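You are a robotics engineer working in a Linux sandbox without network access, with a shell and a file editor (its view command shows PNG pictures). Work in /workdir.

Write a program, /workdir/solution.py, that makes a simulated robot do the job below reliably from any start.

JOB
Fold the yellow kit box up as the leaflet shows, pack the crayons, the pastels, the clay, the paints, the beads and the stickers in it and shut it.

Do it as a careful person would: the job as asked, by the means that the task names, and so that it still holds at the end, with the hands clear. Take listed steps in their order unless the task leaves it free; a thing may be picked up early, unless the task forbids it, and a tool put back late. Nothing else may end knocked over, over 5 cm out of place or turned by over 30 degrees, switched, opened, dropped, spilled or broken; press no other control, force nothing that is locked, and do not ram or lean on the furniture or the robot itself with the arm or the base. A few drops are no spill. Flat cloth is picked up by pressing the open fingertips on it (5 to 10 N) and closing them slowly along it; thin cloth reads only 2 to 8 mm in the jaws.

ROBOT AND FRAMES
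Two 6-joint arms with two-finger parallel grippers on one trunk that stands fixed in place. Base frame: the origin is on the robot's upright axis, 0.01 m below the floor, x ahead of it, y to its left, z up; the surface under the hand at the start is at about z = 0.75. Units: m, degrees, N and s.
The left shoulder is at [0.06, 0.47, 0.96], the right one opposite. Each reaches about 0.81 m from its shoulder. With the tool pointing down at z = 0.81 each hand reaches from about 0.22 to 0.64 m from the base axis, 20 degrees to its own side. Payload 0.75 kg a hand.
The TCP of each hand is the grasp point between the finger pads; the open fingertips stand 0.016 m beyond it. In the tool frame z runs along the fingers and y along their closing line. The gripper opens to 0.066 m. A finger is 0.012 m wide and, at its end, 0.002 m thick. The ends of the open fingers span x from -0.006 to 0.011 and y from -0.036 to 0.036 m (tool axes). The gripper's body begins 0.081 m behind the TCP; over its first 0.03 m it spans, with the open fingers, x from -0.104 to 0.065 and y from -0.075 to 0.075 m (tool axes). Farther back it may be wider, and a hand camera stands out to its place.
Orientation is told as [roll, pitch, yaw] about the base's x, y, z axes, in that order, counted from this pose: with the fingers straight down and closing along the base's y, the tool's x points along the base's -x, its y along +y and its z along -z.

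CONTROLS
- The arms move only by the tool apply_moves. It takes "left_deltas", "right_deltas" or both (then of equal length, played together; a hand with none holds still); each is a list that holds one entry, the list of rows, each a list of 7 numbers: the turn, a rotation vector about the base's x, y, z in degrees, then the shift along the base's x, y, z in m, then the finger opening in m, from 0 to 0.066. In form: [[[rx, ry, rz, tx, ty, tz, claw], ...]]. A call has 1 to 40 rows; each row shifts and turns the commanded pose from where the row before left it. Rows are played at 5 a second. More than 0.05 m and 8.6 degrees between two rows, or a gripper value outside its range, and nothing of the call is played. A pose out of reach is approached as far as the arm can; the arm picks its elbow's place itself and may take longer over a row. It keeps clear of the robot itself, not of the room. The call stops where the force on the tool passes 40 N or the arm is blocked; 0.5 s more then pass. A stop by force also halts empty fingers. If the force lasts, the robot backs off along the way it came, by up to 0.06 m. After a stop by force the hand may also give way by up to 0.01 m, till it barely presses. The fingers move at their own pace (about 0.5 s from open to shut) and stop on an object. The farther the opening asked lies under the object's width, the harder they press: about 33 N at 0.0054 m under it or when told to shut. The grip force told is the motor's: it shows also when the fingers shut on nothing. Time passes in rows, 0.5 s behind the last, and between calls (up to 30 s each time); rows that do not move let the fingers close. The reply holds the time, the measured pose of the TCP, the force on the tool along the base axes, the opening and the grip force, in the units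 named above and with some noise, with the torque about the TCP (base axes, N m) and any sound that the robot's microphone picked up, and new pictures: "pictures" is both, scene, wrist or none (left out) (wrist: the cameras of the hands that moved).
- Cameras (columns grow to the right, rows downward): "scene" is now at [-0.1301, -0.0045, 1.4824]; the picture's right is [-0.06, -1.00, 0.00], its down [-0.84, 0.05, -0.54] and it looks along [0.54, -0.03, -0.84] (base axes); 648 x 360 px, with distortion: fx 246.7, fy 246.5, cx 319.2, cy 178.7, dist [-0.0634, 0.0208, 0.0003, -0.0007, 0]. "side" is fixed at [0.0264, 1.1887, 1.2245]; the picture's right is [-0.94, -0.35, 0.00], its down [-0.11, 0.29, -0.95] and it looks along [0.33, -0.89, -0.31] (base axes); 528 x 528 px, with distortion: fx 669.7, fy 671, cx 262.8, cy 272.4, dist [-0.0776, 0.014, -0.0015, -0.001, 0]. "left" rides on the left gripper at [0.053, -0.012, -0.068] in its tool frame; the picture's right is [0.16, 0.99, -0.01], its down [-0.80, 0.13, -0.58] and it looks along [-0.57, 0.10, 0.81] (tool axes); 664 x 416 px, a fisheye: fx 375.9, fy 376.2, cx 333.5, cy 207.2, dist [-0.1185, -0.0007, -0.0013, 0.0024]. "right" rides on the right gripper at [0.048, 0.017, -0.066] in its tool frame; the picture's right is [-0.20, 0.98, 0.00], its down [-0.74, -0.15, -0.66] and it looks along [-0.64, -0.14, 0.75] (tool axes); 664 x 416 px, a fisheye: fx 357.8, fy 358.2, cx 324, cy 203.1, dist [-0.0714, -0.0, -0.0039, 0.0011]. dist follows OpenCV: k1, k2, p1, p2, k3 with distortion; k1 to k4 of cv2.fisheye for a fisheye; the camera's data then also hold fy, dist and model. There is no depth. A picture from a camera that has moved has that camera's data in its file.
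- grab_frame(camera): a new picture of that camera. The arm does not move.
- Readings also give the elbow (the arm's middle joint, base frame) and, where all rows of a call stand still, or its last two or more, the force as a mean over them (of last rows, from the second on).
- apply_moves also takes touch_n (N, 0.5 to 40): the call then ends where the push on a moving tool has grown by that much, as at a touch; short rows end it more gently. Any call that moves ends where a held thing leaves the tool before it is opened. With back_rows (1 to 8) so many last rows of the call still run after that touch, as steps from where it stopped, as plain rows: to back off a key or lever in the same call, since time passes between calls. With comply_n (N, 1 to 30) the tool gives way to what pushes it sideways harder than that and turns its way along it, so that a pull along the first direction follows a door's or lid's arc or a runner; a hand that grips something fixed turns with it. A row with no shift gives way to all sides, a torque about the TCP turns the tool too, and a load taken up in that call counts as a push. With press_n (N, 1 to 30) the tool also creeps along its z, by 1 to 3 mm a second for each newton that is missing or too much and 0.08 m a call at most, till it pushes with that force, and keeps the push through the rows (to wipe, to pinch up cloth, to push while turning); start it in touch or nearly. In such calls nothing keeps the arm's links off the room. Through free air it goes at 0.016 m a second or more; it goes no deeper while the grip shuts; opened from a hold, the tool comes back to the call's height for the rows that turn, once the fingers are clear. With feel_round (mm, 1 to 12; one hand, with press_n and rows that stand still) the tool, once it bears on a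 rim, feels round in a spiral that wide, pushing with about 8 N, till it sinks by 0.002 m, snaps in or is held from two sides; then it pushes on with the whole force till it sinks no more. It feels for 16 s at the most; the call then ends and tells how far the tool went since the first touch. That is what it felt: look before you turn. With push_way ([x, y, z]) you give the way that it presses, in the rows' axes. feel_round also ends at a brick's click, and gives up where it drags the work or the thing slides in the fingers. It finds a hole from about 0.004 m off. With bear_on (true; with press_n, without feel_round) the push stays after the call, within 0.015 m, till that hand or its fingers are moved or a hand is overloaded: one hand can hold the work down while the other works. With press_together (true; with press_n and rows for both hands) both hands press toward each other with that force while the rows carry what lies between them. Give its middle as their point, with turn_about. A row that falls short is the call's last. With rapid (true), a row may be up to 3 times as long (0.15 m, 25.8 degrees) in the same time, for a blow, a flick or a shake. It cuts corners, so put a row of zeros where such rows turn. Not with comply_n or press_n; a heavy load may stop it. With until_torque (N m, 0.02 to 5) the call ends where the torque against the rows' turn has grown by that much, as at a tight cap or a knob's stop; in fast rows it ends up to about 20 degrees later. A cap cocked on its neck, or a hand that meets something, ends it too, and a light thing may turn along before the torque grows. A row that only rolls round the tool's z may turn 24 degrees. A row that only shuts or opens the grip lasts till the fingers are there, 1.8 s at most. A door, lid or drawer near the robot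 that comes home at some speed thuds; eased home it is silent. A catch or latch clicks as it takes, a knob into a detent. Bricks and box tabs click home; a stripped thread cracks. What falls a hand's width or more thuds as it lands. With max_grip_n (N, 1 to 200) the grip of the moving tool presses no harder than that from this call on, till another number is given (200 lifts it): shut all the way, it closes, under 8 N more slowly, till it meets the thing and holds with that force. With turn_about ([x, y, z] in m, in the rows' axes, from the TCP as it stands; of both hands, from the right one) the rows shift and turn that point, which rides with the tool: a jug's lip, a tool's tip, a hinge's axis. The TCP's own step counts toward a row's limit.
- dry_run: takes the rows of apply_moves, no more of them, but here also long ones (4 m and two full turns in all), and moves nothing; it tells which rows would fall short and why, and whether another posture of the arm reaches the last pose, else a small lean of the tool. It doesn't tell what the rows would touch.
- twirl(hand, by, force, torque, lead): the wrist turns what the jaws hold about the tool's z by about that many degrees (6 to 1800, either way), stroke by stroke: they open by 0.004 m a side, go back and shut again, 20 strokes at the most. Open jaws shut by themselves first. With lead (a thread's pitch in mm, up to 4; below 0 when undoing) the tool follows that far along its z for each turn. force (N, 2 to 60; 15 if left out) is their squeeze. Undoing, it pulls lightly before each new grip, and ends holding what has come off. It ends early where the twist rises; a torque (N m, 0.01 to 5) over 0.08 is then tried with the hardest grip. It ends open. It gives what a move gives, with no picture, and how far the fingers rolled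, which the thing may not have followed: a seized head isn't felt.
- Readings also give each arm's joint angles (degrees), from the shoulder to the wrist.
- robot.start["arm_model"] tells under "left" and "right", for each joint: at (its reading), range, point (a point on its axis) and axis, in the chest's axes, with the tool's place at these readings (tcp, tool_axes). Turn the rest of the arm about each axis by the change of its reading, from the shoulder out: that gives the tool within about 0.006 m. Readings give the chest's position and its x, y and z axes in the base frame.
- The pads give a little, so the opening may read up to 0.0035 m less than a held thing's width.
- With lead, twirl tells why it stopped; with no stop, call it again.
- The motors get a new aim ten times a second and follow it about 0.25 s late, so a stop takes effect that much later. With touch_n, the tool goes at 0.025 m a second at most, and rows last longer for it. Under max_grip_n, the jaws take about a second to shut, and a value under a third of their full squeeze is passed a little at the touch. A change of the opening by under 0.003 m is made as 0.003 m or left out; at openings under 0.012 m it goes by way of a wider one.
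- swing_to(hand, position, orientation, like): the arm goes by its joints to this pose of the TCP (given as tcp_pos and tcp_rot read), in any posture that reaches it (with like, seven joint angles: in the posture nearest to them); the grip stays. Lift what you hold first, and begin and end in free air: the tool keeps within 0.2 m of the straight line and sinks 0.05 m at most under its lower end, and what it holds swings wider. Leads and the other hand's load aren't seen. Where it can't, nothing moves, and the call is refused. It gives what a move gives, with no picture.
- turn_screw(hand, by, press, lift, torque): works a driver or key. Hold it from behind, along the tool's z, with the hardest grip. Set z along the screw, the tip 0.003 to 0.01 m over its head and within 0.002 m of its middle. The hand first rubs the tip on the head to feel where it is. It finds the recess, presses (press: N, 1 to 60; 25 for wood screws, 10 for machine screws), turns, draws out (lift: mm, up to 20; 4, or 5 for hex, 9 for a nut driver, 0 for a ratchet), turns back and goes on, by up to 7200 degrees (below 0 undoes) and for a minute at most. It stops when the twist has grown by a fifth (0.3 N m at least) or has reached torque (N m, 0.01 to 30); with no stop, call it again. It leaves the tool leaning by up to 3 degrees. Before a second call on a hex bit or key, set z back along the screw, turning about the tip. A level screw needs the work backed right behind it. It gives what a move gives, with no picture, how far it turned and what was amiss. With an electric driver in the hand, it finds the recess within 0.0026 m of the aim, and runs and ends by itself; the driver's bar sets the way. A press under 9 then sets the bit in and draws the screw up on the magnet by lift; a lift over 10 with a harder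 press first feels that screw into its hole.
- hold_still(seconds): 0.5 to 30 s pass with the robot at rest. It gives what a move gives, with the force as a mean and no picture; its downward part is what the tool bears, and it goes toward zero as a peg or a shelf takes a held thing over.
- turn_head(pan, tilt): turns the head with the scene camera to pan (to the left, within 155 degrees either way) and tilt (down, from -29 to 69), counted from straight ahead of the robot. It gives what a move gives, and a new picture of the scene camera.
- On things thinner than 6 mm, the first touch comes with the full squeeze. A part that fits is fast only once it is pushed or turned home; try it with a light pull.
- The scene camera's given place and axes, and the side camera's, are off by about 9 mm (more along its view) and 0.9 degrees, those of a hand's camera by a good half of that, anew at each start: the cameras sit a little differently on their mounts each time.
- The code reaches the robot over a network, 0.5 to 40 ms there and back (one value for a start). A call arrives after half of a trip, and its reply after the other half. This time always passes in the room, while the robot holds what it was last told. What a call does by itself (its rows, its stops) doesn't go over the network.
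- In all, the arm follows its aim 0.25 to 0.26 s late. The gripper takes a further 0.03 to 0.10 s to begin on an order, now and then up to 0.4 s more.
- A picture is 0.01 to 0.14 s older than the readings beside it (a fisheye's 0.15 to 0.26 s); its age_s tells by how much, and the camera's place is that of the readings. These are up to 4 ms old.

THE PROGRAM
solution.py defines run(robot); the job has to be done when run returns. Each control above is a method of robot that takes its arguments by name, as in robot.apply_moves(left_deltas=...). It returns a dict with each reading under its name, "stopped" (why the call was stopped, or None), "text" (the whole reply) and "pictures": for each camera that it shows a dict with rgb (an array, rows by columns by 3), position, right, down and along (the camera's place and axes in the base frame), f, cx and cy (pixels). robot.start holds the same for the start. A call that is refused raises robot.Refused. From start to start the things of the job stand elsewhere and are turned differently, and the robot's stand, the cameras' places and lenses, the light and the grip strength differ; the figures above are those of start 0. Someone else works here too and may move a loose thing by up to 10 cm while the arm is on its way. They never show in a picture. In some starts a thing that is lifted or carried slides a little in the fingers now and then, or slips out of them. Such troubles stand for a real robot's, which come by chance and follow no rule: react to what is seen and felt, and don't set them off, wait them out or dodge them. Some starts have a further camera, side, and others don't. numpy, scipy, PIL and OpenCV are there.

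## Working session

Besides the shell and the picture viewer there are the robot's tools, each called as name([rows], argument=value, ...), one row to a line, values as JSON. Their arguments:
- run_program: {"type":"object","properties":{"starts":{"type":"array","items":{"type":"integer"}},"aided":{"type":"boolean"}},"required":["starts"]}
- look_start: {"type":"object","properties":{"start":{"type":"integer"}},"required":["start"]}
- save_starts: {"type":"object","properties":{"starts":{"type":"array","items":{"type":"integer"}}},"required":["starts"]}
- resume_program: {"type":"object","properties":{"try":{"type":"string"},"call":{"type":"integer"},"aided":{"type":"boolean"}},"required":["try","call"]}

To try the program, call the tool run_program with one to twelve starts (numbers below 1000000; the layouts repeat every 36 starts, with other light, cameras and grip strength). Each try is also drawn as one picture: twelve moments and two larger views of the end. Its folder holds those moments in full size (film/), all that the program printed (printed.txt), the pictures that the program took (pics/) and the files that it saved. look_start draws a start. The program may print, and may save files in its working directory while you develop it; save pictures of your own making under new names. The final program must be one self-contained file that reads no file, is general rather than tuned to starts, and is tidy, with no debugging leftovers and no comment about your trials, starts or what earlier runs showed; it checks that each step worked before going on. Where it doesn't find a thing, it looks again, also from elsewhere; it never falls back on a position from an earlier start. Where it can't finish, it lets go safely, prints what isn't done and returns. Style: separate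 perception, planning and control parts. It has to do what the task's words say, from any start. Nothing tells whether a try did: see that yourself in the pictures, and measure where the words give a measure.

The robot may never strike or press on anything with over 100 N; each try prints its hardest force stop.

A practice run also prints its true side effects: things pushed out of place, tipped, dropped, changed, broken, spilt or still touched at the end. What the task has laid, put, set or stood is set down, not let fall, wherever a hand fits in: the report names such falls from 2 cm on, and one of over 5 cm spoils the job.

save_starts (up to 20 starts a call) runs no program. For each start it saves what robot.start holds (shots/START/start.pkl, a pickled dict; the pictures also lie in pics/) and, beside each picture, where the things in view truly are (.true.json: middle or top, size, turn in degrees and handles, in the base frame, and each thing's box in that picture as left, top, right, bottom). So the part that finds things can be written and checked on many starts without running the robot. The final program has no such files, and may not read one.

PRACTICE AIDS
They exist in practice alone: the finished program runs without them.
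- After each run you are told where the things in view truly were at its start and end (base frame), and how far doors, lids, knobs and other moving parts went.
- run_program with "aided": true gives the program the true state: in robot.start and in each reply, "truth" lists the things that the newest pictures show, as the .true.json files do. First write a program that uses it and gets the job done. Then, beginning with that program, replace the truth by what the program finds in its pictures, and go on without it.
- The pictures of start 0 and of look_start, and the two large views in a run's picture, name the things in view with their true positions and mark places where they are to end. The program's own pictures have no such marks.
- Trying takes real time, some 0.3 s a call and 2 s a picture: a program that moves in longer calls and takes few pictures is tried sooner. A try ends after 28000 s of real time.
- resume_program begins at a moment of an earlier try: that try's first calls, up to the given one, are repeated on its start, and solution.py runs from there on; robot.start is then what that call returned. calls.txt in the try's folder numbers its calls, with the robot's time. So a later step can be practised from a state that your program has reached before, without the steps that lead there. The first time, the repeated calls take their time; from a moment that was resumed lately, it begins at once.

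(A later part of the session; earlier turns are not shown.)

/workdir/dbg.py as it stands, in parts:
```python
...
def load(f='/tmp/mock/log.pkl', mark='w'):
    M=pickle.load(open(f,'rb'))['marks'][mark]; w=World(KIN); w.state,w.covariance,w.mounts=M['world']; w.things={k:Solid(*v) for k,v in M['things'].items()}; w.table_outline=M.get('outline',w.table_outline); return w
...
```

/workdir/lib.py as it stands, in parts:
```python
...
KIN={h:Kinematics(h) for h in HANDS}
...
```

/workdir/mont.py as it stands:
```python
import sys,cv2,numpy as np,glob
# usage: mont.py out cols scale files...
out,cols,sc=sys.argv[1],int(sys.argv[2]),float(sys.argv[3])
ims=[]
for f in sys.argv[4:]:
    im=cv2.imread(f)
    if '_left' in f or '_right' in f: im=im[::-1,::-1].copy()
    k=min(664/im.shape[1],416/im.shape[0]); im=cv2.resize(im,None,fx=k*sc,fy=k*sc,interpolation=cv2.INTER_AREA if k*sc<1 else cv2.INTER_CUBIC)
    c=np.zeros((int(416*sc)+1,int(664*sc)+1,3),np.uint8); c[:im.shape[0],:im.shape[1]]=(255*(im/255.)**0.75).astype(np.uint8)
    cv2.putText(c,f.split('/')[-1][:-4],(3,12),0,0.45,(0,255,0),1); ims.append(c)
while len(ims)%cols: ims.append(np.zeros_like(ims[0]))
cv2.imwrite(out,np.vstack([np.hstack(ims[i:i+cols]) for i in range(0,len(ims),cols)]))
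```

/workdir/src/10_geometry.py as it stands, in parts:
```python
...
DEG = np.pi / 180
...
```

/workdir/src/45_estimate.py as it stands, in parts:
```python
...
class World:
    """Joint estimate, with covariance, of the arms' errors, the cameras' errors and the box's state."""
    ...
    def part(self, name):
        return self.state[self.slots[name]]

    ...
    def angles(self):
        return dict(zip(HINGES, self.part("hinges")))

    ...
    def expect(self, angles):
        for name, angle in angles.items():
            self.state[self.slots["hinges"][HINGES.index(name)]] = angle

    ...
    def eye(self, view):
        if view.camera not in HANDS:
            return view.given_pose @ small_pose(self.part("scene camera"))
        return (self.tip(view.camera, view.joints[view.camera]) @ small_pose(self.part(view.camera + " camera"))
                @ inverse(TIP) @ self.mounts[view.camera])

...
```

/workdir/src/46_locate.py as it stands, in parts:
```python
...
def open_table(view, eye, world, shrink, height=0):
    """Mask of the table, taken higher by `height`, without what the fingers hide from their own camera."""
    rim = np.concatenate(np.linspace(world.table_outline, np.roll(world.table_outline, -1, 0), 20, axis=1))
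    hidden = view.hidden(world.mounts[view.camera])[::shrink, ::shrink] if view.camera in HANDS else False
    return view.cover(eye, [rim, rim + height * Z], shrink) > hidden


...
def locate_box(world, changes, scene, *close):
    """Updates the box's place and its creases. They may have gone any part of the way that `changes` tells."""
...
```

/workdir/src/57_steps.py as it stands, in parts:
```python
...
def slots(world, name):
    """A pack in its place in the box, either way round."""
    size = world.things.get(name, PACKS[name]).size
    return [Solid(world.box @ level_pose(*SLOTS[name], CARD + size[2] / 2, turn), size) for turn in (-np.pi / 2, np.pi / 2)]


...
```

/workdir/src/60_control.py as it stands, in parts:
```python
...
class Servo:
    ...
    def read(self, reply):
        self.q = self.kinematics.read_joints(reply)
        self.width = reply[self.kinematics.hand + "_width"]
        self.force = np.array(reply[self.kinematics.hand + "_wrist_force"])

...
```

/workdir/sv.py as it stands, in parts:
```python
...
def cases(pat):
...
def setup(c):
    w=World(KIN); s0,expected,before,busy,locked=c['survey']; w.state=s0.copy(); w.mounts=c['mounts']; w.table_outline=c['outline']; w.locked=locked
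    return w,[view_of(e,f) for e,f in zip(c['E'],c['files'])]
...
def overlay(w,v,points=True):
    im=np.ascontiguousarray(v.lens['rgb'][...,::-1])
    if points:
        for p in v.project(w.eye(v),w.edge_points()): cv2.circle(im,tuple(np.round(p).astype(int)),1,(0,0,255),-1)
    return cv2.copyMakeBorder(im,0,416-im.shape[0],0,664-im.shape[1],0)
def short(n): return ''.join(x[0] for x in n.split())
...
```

```bash
cd /workdir && cat src/devwrap.py; cat lib.py; cat sv.py; python3 mont.py v/a.png 2 1 runs/078_start146/pics/124_scene.png runs/078_start146/pics/126_left.png runs/078_start146/pics/127_right.png runs/078_start146/pics/147_scene.png runs/078_start146/pics/149_left.png runs/078_start146/pics/150_right.png
```

```text
import pickle, time, base64, traceback
np.set_printoptions(precision=1, suppress=True, linewidth=200)
class Recorder:
    """dev only: logs every call and checkpoints"""
    def __init__(s, robot, n0=0):
        s.r = robot; s.start = robot.start; s.Refused = robot.Refused; s.n = n0; s.log = []; s.marks = {}; s.ctx = None; s.truth = robot.start.get('truth'); s.lines = []
        s.rec('start', {}, robot.start)
    def rec(s, name, kw, res):
        e = {k: v for k, v in res.items() if k not in ('pictures', 'text')}
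        e['pictures'] = {c: {k: v for k, v in p.items() if k != 'rgb'} for c, p in res.get('pictures', {}).items()}
        e['extra'] = [l for l in res['text'].split('\n') if not l.startswith(('left', 'right', 'chest', 'head', 'time', 'taken', 'stops so far'))]
        e.update(n=s.n, call=name, kw=kw)
        if e['extra']: s.say('!', ' '.join(e['extra']).replace('the force on the tool passed its limit', 'FORCE').split('the hardest at')[-1][:70])
        if s.ctx:
            a = s.ctx; e['state'] = a.world.state.copy(); e['mounts'] = dict(a.world.mounts); e['things'] = {k: tuple(v) for k, v in a.world.things.items()}
            e['servo'] = {h: dict(q=v.q, w=v.width, target=tuple(v.target), lean=v.lean.copy(), bias=v.bias.copy(), command=v.command) for h, v in a.servos.items()}
        if res.get('truth'): s.truth = res['truth']
        if 'time_s' in res: s.last = res
        s.log.append(e)
    def say(s, *a): s.lines.append(f'[{s.n}] ' + ' '.join(map(str, a)))
    def __getattr__(s, name):
        def f(**kw):
            res = getattr(s.r, name)(**kw); s.n += 1; s.rec(name, kw, res); return res
        return f
    def mark(s, name, extra=None):
        a = s.ctx
        s.marks[name] = pickle.loads(pickle.dumps(dict(n=s.n, extra=extra, world=(a.world.state, a.world.covariance, a.world.mounts), things={k: tuple(v) for k, v in a.world.things.items()}, offset=s.__dict__.get('offset'), outline=a.world.table_outline, casts=a.world.casts,
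            servo={h: dict(q=v.q, width=v.width, target=tuple(v.target), lean=v.lean, bias=v.bias, command=v.command) for h, v in a.servos.items()})))
        s.say('== mark', name, 't', s.last['time_s'] if 'last' in s.__dict__ else '')
    def save(s):
        pickle.dump(dict(log=s.log, marks=s.marks), open('log.pkl', 'wb')); open('say.txt', 'w').write('\n'.join(s.lines) + '\n')
def restore(robot, M):
    rec = Recorder(robot, M.get('n', 0)); w = World({h: Kinematics(h) for h in HANDS})
    if 'world' in M: w.state, w.covariance, w.mounts = M['world']
    w.things = {k: Solid(*v) for k, v in M.get('things', {}).items()}; rec.offset = M.get('offset'); w.table_outline = M.get('outline', w.table_outline); w.casts = M.get('casts', {})
    if 'servo' in M:
        a = Arms.__new__(Arms); a.robot, a.world, a.servos, a.offsets, a.clicks = rec, w, {}, dict.fromkeys(HANDS, 0 * Z), 0
        for h, d in M['servo'].items():
            v = Servo.__new__(Servo); v.__dict__.update(d, kinematics=w.kinematics[h], target=Row(*d['target'])); a.servos[h] = v
    else: a = Arms(rec, w)
    rec.ctx = a
    global R; R = rec
    return a
def _push(self):
    compliance = np.stack([self.kinematics.deflection(self.q, axis) for axis in np.eye(6)[:3]], 1)
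    return np.linalg.lstsq(compliance, self.loaded(self.target) - self.q, rcond=None)[0]
Servo.push = _push; Servo.force = np.zeros(3)
def tell(tag, *hands):
    a = R.ctx; B = inverse(a.world.box)
    for h in hands:
        R.say(tag, h[0], 'at', transform(B, a.tip(h)[:3, 3]) / MM, 'miss', B[:3, :3] @ a.miss(h) / MM, 'push', B[:3, :3] @ a.servos[h].push(), 'F', np.round(B[:3, :3] @ R.last[h + '_wrist_force']).astype(int), 'w %.0f' % (a.servos[h].width / MM))
def short(n): return ''.join(x[0] for x in n.replace('yellow kit box ', '').split())
def snap(tag, *cams):
    for c in cams: R.grab_frame(camera=c)
    if R.truth:
        b = [t for t in R.truth if t['name'] == 'yellow kit box']
        R.say(tag, 'TRUE', *['tilt %s' % t['tilt'] for t in b if t['tilt']], ' '.join(sorted('%s=%.1f' % (short(t['name']), t['now']) for t in R.truth if abs(t.get('now', 0)) > .5 and not (short(t['name']) in ('fw', 'iw', 'wt', 'lfe', 'rfe', 'ls', 'rs') and R.ctx.world.angles['lid flap'] > 1))))
def run(robot):
    global SAVED
    if robot.start.get('time_s', 1) == 0 and 'MOCK' not in globals(): SAVED = base64.b64encode(pickle.dumps({}))
    a = restore(robot, pickle.loads(base64.b64decode(SAVED)))
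    try: experiment(a, a.world)
    except Exception as e: R.say('Traceback', *['%s:%d' % (f.name, f.lineno) for f in traceback.extract_tb(e.__traceback__)[-6:]], repr(e)[:150])
    finally: R.save()
def tool(w, p, pointing, closing, off=0):
    z = unit(pointing); y = unit(np.array(closing) - z * (z @ closing))
    return w.box @ pose(np.array(p) * MM - y * off, np.stack([np.cross(y, z), y, z], 1))
def lean(d, a): return -Z * np.cos(a * DEG) - unit(d) * np.sin(a * DEG)
def now(n): return ([x['now'] for x in R.truth if x['name'].endswith(n)] + [np.nan])[0]
def spy(job, pics=()):
    play, begin = job.play, job.begin
    def wrapped(phase, W=None, *more, **kw):
        if not W: return
        r = play(phase, W, *more, **kw)
        if phase in pics and phase in W.stroke: tell(phase, W.hand); snap(phase, W.hand)
        return r
    def begun(*plans):
        R.say('plan', plans[0].make.func.__name__[:9], *['%s %.2f %s' % (p.hand[0], p.cost, [v for k, v in p.make.keywords.items() if k not in ('motion', 'bend', 'press', 'pack')]) for p in plans]); return begin(*plans)
    def surveyed(expected=None, before=None, busy=None, survey=job.watcher.survey):
        n = len(R.log); s0 = job.world.state.copy(); views = survey(expected, before, busy); R.log[-1]['survey'] = (s0, expected, before, busy, list(job.world.locked)); check(n, expected); return views
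    def inspected(name, near, inspect=job.watcher.inspect):
        p = inspect(name, near); T = [t for t in R.truth or () if t['name'] == name]; w = R.ctx.world
        R.log[-1]['inspect'] = (name, tuple(near), p and tuple(p))
        if p and T and 'MOCK' not in globals():
            c = transform(R.offset, T[0]['centre'])
            R.say('pack', name, 'err', (p.pose[:3, 3] - c) / MM, 'turn %.0f' % ((np.arctan2(p.pose[1, 0], p.pose[0, 0]) / DEG - T[0].get('turn', T[0].get('yaw', 0)) + 45) % 90 - 45), 'w %.0f' % (p.size[1] / MM), 'in box', transform(inverse(w.box), c) / MM)
        else: R.say('pack', name, bool(p), bool(T))
        return p
    job.play, job.begin, job.watcher.survey, job.watcher.inspect = wrapped, begun, surveyed, inspected
    return job
SYNC = False
def check(n, expected):
    w = R.ctx.world; T = list({t['name']: t for e in R.log[n:] if e['pictures'] for t in e.get('truth', ())}.values())
    if 'MOCK' in globals() or not T: return R.say('seen', *['%s=%.0f' % (short(k), w.angles[k] / DEG) for k in expected or ()])
    A = {t['name'][15:]: t['now'] * DEG for t in T if 'now' in t}
    B = R.offset @ true_pose(T, {**w.angles, **A}); D = inverse(B) @ w.box
    R.say('seen err %.1f %.1f %.1f' % (D[0, 3] / MM, D[1, 3] / MM, D[1, 0] / DEG), *['%s=%.0f/%.0f' % (short(k), w.angles[k] / DEG, A.get(k, np.nan) / DEG) for k in HINGES if k in (expected or ()) or abs(A.get(k, w.angles[k]) - w.angles[k]) > 6 * DEG])
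    R.log[-1]['true'] = (B, A, expected)
    if SYNC: w.expect(A); w.state[w.slots['box'][2:5]] = np.arctan2(B[1, 0], B[0, 0]), B[0, 3], B[1, 3]
def true_pose(T, angles):
    F = panel_frames(angles); A = []; B = []
    for t in T:
        n = t['name'].replace('yellow kit box ', '')
        if n == 'yellow kit box': A.append((0, 0)); B.append(t['centre'][:2])
        if n in HINGES: A.append(transform(F[n], PANELS[n].pivot)[:2]); B.append(t['pivot'][:2])
    A = np.array(A); B = np.array(B); a = A - A.mean(0); b = B - B.mean(0)
    M = pose(axes=rotation(Z * np.arctan2((a[:, 0] * b[:, 1] - a[:, 1] * b[:, 0]).sum(), (a * b).sum()))); M[:2, 3] = B.mean(0) - M[:2, :2] @ A.mean(0)
    return M
def calibrated(a):
    Watcher(a).calibrate(); w = a.world; R.offset = w.box @ inverse(pose(w.table * Z) @ true_pose(R.start['truth'], {})); R.mark('cal')
    T = {t['name']: t for t in R.start['truth']}
    R.say('table %.4f' % w.table, 'leaflet' in w.things, *[(transform(inverse(R.offset), w.things[n].pose[:3, 3]) - T[n]['centre'])[:2] / MM if n in w.things and n in T else n for n in PACKS])
import os; os.environ['OMP_NUM_THREADS']=os.environ['OPENBLAS_NUM_THREADS']='1'
import glob,pickle,json,sys,time
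for f in sorted(glob.glob('/workdir/src/[0-9]*.py')): exec(compile(open(f).read(),f,'exec'))
np.set_printoptions(precision=2,suppress=True,linewidth=200)
from dev import truth,true_box,shot
from plot import plot,grid
KIN={h:Kinematics(h) for h in HANDS}
def views_of(e,cams=('left','right','scene')):
    return [View(c,p,{h:KIN[h].read_joints(e) for h in HANDS},{h:e[h+'_width'] for h in HANDS}) for c,p in e.get('pictures',{}).items() if c in cams]
def logged(run,upto=1e9):
    """[(entry, View, World)] for every picture that a run took"""
    d=sorted(glob.glob(f'/workdir/runs/{run}*'))[0]; P=pickle.load(open(d+'/log.pkl','rb')); L=P['log']; files=[f for f in sorted(glob.glob(d+'/pics/*.png'),key=lambda f:int(os.path.basename(f).split('_')[0])) if '/000_' not in f and 'side' not in f]
    E=[e for e in L[1:] if e['pictures']]; out=[]
    for e,f in zip(E,files[-len(E):]):
        if e['n']>upto: break
        c=[c for c in e['pictures'] if c!='side'][0]; assert c in f; p=dict(e['pictures'][c],rgb=cv2.imread(f)[...,::-1]); w=World(KIN); w.state=e['state'].copy(); w.mounts=e['mounts']
        out.append((e,View(c,p,{h:e['servo'][h]['q'] for h in HANDS},{h:e['servo'][h]['w'] for h in HANDS}),w))
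    return out
_CASTS=pickle.load(open('/workdir/casts.pkl','rb')) if os.path.exists('/workdir/casts.pkl') else {}
def casts_of(path):
    """colour casts of the start to which a run folder or file belongs"""
    i=int(re.findall(r'_start(\d+)',path)[0])
    if i not in _CASTS:
        for d in sorted(glob.glob(f'/workdir/runs/*_start{i}'))[::-1]:
            if not os.path.exists(d+'/log.pkl'): continue
            M=pickle.load(open(d+'/log.pkl','rb'))['marks'].get('cal')
            if not M: continue
            if M.get('casts'): _CASTS[i]=M['casts']; break
            V=[v for e,v,w in logged(os.path.basename(d),M['n'])]; w=World(KIN); w.state=M['world'][0]
            V=V[[v.camera for v in V].index('scene'):]
            c={'scene':typical_colour(V[:1],PLATE_POINTS)}; scene=V[0].balanced(c['scene'])
            table=transform(w.box,(EDGE_POINTS+.05*EDGE_OUTWARDS)[BLANK_RIM]); table=table[sample(scene.mask('table'),scene.project(scene.given_pose,table))>.9]
            for h in HANDS: c[h]=typical_colour([v for v in V if v.camera==h],table)/typical_colour([scene],table)
            _CASTS[i]=c; break
        else: _CASTS[i]={}
        pickle.dump(_CASTS,open('/workdir/casts.pkl','wb'))
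    return _CASTS[i]
# survey cases from logs
from lib import *
def cases(pat):
    for d in sorted(glob.glob(f'/workdir/runs/{pat}')):
        P=pickle.load(open(d+'/log.pkl','rb')); L=P['log']
        files=[f for f in sorted(glob.glob(d+'/pics/*.png'),key=lambda f:int(os.path.basename(f).split('_')[0])) if '/000_' not in f and 'side' not in f]
        E=[e for e in L[1:] if e['pictures']]; files=files[-len(E):]
        M=next(iter(P['marks'].values()),None)
        for k,e in enumerate(E):
            if 'survey' in e and 'true' in e and M:
                j=k
                while 'scene' not in E[j]['pictures']: j-=1
                yield dict(run=os.path.basename(d),n=e['n'],E=E[j:k+1],files=files[j:k+1],outline=M['outline'],survey=e['survey'],true=e['true'],mounts=e['mounts'])
def view_of(e,f):
    c=[c for c in e['pictures'] if c!='side'][0]; assert c in f
    return View(c,dict(e['pictures'][c],rgb=cv2.imread(f)[...,::-1]),{h:e['servo'][h]['q'] for h in HANDS},{h:e['servo'][h]['w'] for h in HANDS},casts_of(f).get(c,1))
def setup(c):
    w=World(KIN); s0,expected,before,busy,locked=c['survey']; w.state=s0.copy(); w.mounts=c['mounts']; w.table_outline=c['outline']; w.locked=locked
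    return w,[view_of(e,f) for e,f in zip(c['E'],c['files'])]
def solve(c,w,V):
    _,expected,before,busy,_=c['survey']
    expected={n:a*DEG for n,a in (expected or {}).items()}; changes={n:a-before[n] for n,a in expected.items()}
    w.expect(expected); st=w.state.copy(); locate_box(w,changes,V[0]); w.state=st; return locate_box(w,changes,*V)
def overlay(w,v,points=True):
    im=np.ascontiguousarray(v.lens['rgb'][...,::-1])
    if points:
        for p in v.project(w.eye(v),w.edge_points()): cv2.circle(im,tuple(np.round(p).astype(int)),1,(0,0,255),-1)
    return cv2.copyMakeBorder(im,0,416-im.shape[0],0,664-im.shape[1],0)
def short(n): return ''.join(x[0] for x in n.split())
if __name__=='__main__':
    rows=[]
    for a in sys.argv[1:]:
        run,n=a.split(':'); c=[c for c in cases(run) if c['n']==int(n)][0]; w,V=setup(c); solve(c,w,V)
        print(a,{short(k):(round(w.angles[k]/DEG),round(c['true'][1].get(k,np.nan)/DEG,0)) for k in c['survey'][1] or ()})
        rows.append(np.hstack([overlay(w,v) for v in (V+V)[:3]]))
    im=np.vstack(rows); cv2.imwrite('v/m.png',cv2.resize(im,None,fx=.8,fy=.8,interpolation=cv2.INTER_AREA))
```

View /workdir/v/a.png

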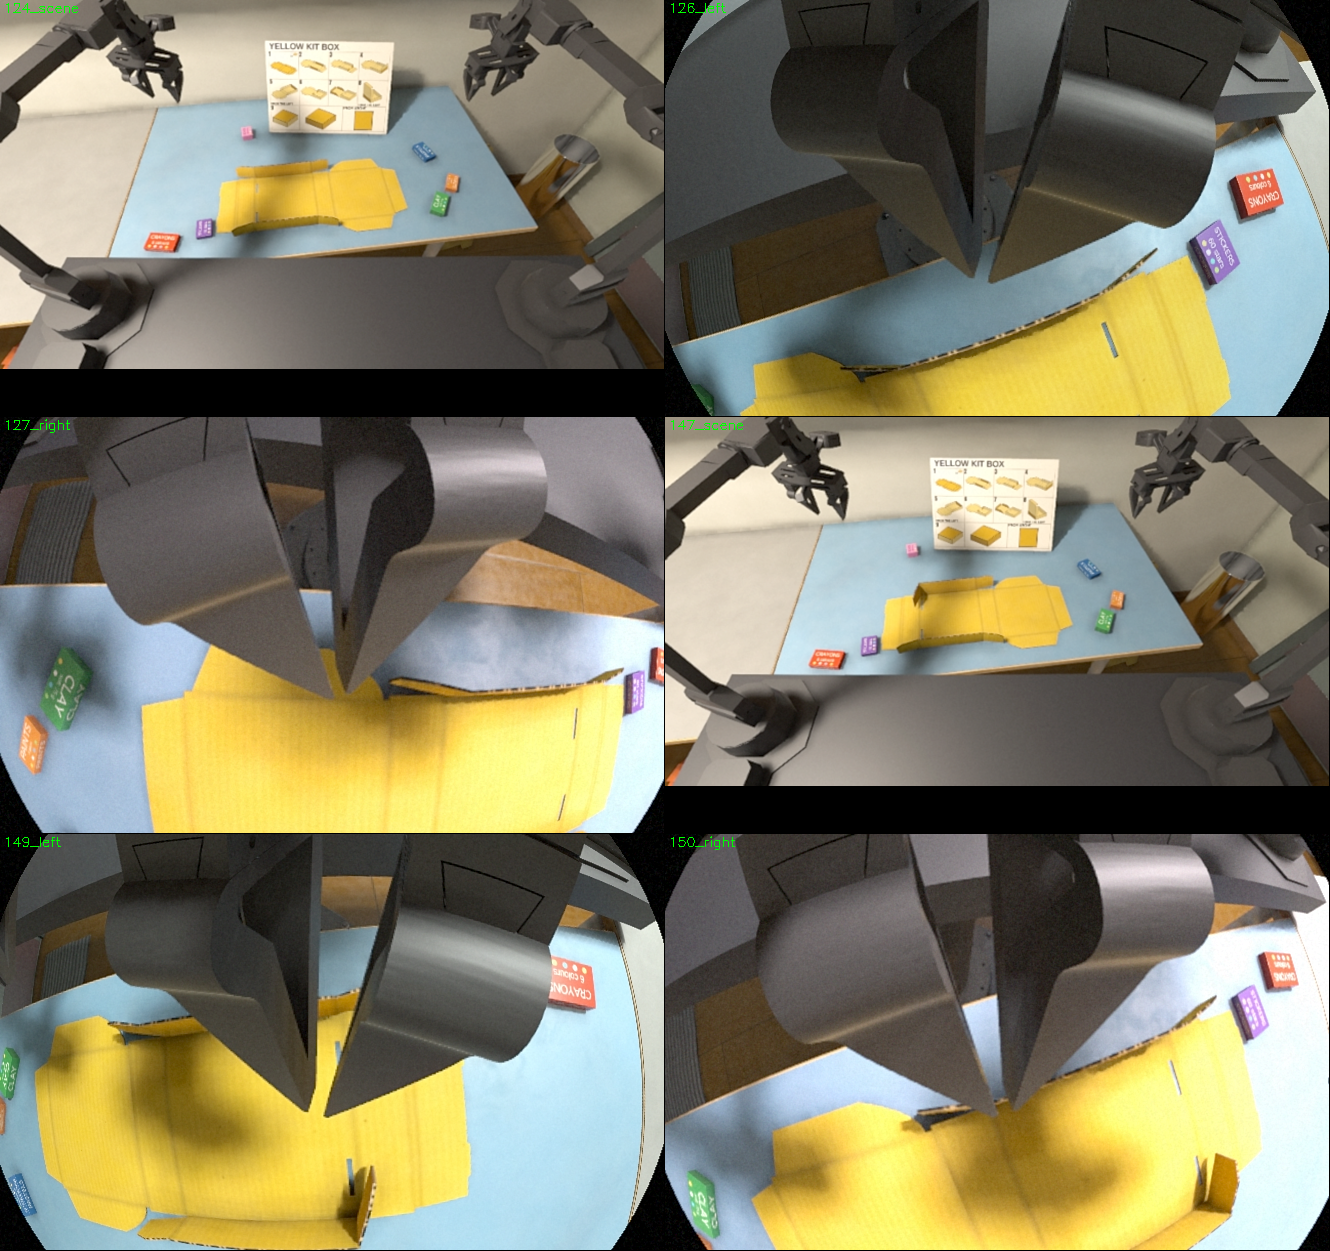

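```bash
cd /workdir && python3 - <<'E'
import re
s=open('sv.py').read()
s=s.replace("changes={n:a-before[n] for n,a in expected.items()}","changes={n:a-before[n] for n,a in expected.items() if before}")
open('sv.py','w').write(s)
E
cat > t14.py <<'E'
from sv import *
c=[c for c in cases('078_start146') if c['n']==104][0]; w,V=setup(c)
_,expected,before,busy,_=c['survey']
expected={n:a*DEG for n,a in (expected or {}).items()}; changes={n:a-before[n] for n,a in expected.items()}
w.expect(expected)
r=w.refine
def refine(views,match,reaches,guesses=None):
    print('before refine',{short(k):round(w.angles[k]/DEG) for k in expected}, w.part('box'))
    out=r(views,match,reaches,guesses)
    print('after refine',{short(k):round(w.angles[k]/DEG) for k in expected}, w.part('box'),out)
w.refine=refine
locate_box(w,changes,*V)
im=np.hstack([overlay(w,v) for v in V])
B,A,_=c['true']; w.expect(A); w.state[w.slots['box'][2:5]] = np.arctan2(B[1, 0], B[0, 0]), B[0, 3], B[1, 3]
im=np.vstack([im,np.hstack([overlay(w,v) for v in V]),np.hstack([cv2.copyMakeBorder(np.dstack([np.uint8(127+127*v.backdrop*open_table(v,w.eye(v),w,1))]*3),0,416-v.rgb.shape[0],0,664-v.rgb.shape[1],0) for v in V])])
cv2.imwrite('v/m.png',im)
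E
python3 t14.py
```

```text
before refine {'rs': 105, 'rfe': -7, 'rbe': -18} [-0.0001 -0.      3.2745  0.4039  0.1147  0.7384]
after refine {'rs': 121, 'rfe': -12, 'rbe': -21} [-0.0001 -0.      3.2771  0.4033  0.1146  0.7384] [170, 147]
```

View /workdir/v/m.png

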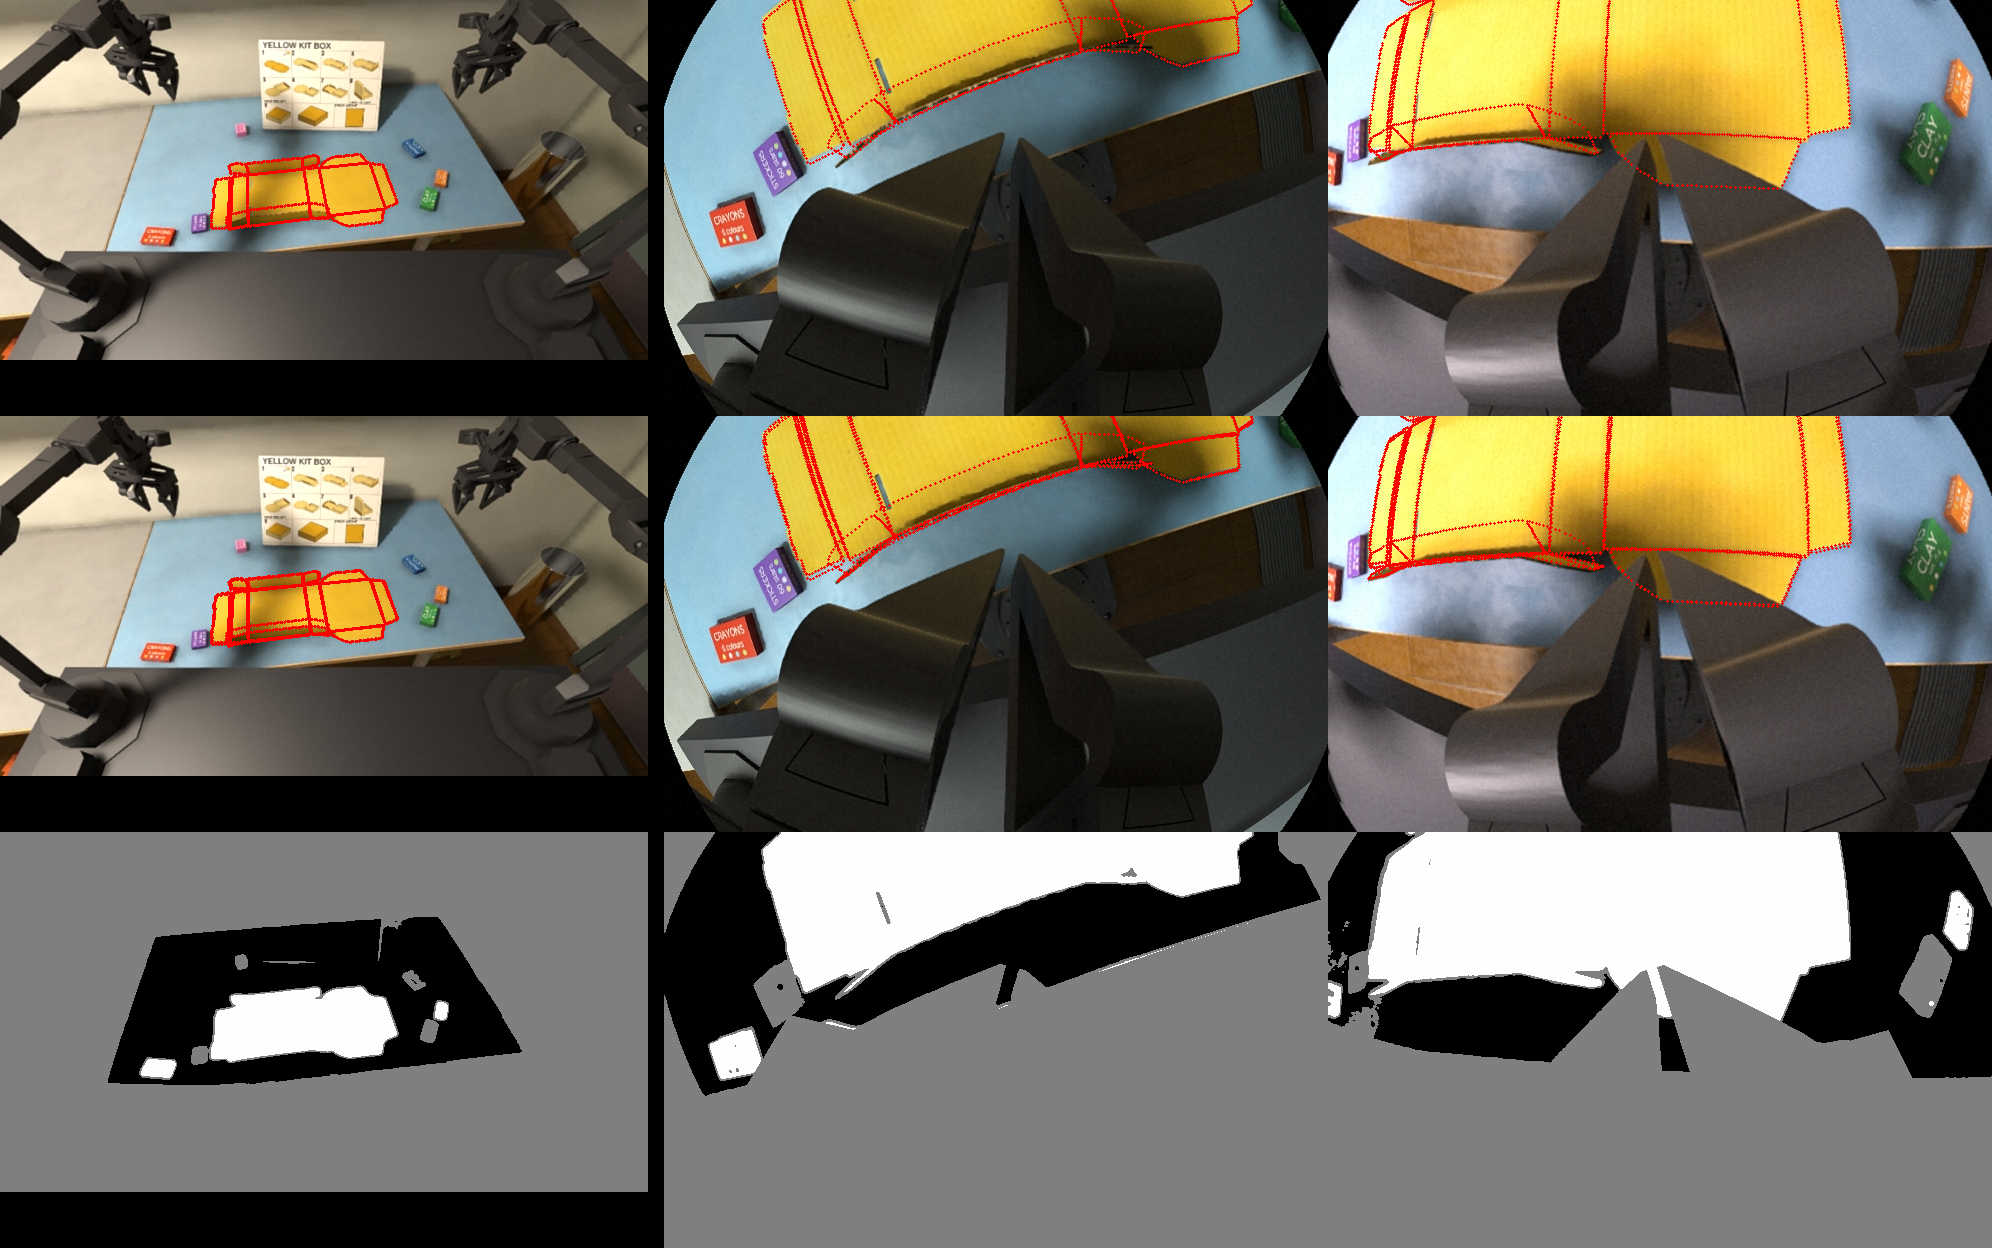

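```bash
cd /workdir && cat > t15.py <<'E'
from sv import *
from collections import defaultdict
D=defaultdict(list)
for pat in ('072_*','077_*','078_*','070_*'):
    for d in sorted(glob.glob(f'runs/{pat}')):
        P=pickle.load(open(d+'/log.pkl','rb')); L=P['log']
        for i,e in enumerate(L[:-1]):
            if 'survey' in e and 'true' in e and e['survey'][1] and e['survey'][2]:
                w=World(KIN); w.state=L[i+1]['state']; A=e['true'][1]
                for k,x in e['survey'][1].items():
                    if k in A: D[k,round(x)].append((A[k]/DEG,w.angles[k]/DEG,d[5:],e['n']))
for k,v in sorted(D.items()):
    t=np.array([x[0] for x in v]); e=np.array([x[1] for x in v])-t
    print(k,len(v),'true',np.percentile(t,[0,10,50,90,100]).round(0),'err',np.percentile(e,[0,10,50,90,100]).round(0),[(x[2],x[3],round(x[1]),round(x[0])) for x in v if abs(x[1]-x[0])>9][:5])
E
python3 t15.py
```

```text
('back wall', 16) 23 true [ 0. 13. 14. 16. 17.] err [-2. -1. -1. -0. 11.] [('070_start66', 725, 11, 0)]
('back wall', 88) 26 true [ 0. -0. 55. 88. 88.] err [-5. -3. -2.  5. 10.] [('072_start65', 749, 61, 52)]
('back wall', 89) 16 true [ 0. -0. 89. 90. 90.] err [-169.  -22.   -0.    6.   59.] [('070_start32', 685, -79, 90), ('070_start63', 699, 72, 90), ('070_start93', 760, 65, 90), ('070_start93', 810, 95, 36)]
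('back wall', 90) 39 true [ 4.  7. 90. 90. 90.] err [-7. -0. -0.  2. 41.] [('072_start65', 726, 90, 49), ('072_start65', 821, 90, 66)]
('front wall', 37) 48 true [29. 30. 32. 34. 37.] err [-2. -1.  1.  2.  3.] []
('front wall', 90) 58 true [39. 56. 90. 90. 90.] err [-4. -0.  0.  0.  4.] []
('inner wall', 3) 48 true [-1. -0.  1.  2.  3.] err [-1.  0.  2.  3.  3.] []
('inner wall', 100) 57 true [ -0.  25.  98.  99. 101.] err [-4.  1.  2.  8. 44.] [('072_start109', 220, 43, 1), ('072_start109', 236, 56, 12), ('072_start112', 251, 42, 28), ('072_start63', 205, 58, 21), ('077_start136', 205, 35, 0)]
('left back ear', -15) 53 true [-18. -14. -12.  -9.   0.] err [-2. -2. -1.  1.  2.] []
('left back ear', 87) 36 true [84. 85. 88. 89. 91.] err [-10.  -2.   6.  12.  14.] [('072_start109', 302, 99, 89), ('072_start50', 322, 102, 89), ('077_start118', 251, 101, 89), ('077_start127', 230, 97, 85), ('077_start88', 261, 101, 88)]
('left front ear', -11) 55 true [-18. -14. -12.   0.   0.] err [-0.  0.  1.  1.  3.] []
('left front ear', 78) 23 true [75. 76. 78. 80. 80.] err [-1.  1.  1.  2.  3.] []
('left front ear', 81) 23 true [76. 79. 81. 82. 83.] err [-1. -0.  1.  2.  3.] []
('left front ear', 90) 56 true [80. 84. 90. 90. 90.] err [-2.  0.  0.  2. 11.] [('072_start63', 205, 95, 84), ('077_start130', 226, 90, 80)]
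('left lid wing', 97) 46 true [ 98. 100. 102. 102. 102.] err [-3.  0.  1.  4.  5.] []
('left side', 86) 54 true [ 0. 56. 86. 86. 87.] err [-2. -1. -0.  1.  2.] []
('left side', 89) 37 true [73. 84. 89. 90. 90.] err [-2. -1.  0.  0.  1.] []
('lid', 66) 12 true [ 65.  66.  70. 109. 118.] err [-149.  -65.   -5.    2.    4.] [('070_start32', 685, -80, 68), ('070_start63', 699, 52, 70), ('070_start93', 760, 45, 70), ('070_start93', 779, 51, 118), ('070_start93', 810, 71, 113)]
('lid', 68) 34 true [ 57.  62.  67.  70. 106.] err [-38.  -2.   1.   6.  11.] [('072_start65', 726, 68, 106), ('078_start159', 657, 68, 57)]
('lid', 93) 40 true [24. 29. 60. 93. 94.] err [-10.  -8.  -1.   4.   5.] [('072_start65', 749, 57, 67), ('070_start41', 726, 85, 94)]
('lid flap', 53) 25 true [ 7. 49. 52. 55. 56.] err [-8. -3.  1.  3.  9.] [('070_start93', 344, 62, 53)]
('lid flap', 61) 24 true [58. 59. 61. 64. 70.] err [-13.  -7.  -1.   2.   3.] [('077_start115', 318, 48, 62), ('077_start115', 336, 61, 70), ('077_start139', 291, 53, 63)]
('right back ear', -15) 45 true [-33. -23. -13.  -1.   0.] err [-9. -1. -0.  3. 10.] [('077_start130', 118, -23, -33)]
('right back ear', 87) 17 true [85. 87. 91. 94. 95.] err [-8. -6.  1.  4. 18.] [('077_start130', 335, 107, 88)]
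('right front ear', -11) 49 true [-32. -23. -13.  -0.   0.] err [-5. -0.  1.  2. 18.] [('072_start109', 70, 0, -10), ('072_start112', 137, -12, -28), ('070_start66', 70, 5, -12)]
('right front ear', 78) 24 true [76. 76. 78. 81. 82.] err [-1.  0.  2.  4.  4.] []
('right front ear', 81) 22 true [76. 77. 80. 83. 84.] err [-2.  0.  2.  4.  7.] []
('right front ear', 90) 54 true [80. 87. 90. 90. 90.] err [-1.  0.  0.  0. 15.] [('072_start112', 251, 92, 83), ('072_start63', 205, 92, 80), ('077_start130', 226, 101, 86)]
('right lid wing', 97) 45 true [ 45.  97. 101. 102. 103.] err [-16.  -4.  -0.   4.   6.] [('077_start142', 444, 85, 100)]
('right side', 86) 45 true [ 0. 81. 86. 88. 94.] err [-2. -1. -1.  1. 36.] [('078_start146', 104, 121, 86)]
('right side', 89) 44 true [85. 89. 89. 90. 90.] err [-1. -1.  0.  0.  2.] []
('wall top', 54) 48 true [46. 47. 49. 52. 57.] err [-8. -4. -3. -1.  1.] []
('wall top', 80) 58 true [32. 59. 81. 84. 84.] err [-41.  -7.  -1.   0.  47.] [('072_start109', 220, 17, 56), ('072_start109', 236, 15, 56), ('072_start112', 251, 47, 57), ('072_start63', 205, 26, 57), ('077_start130', 226, 79, 32)]
```

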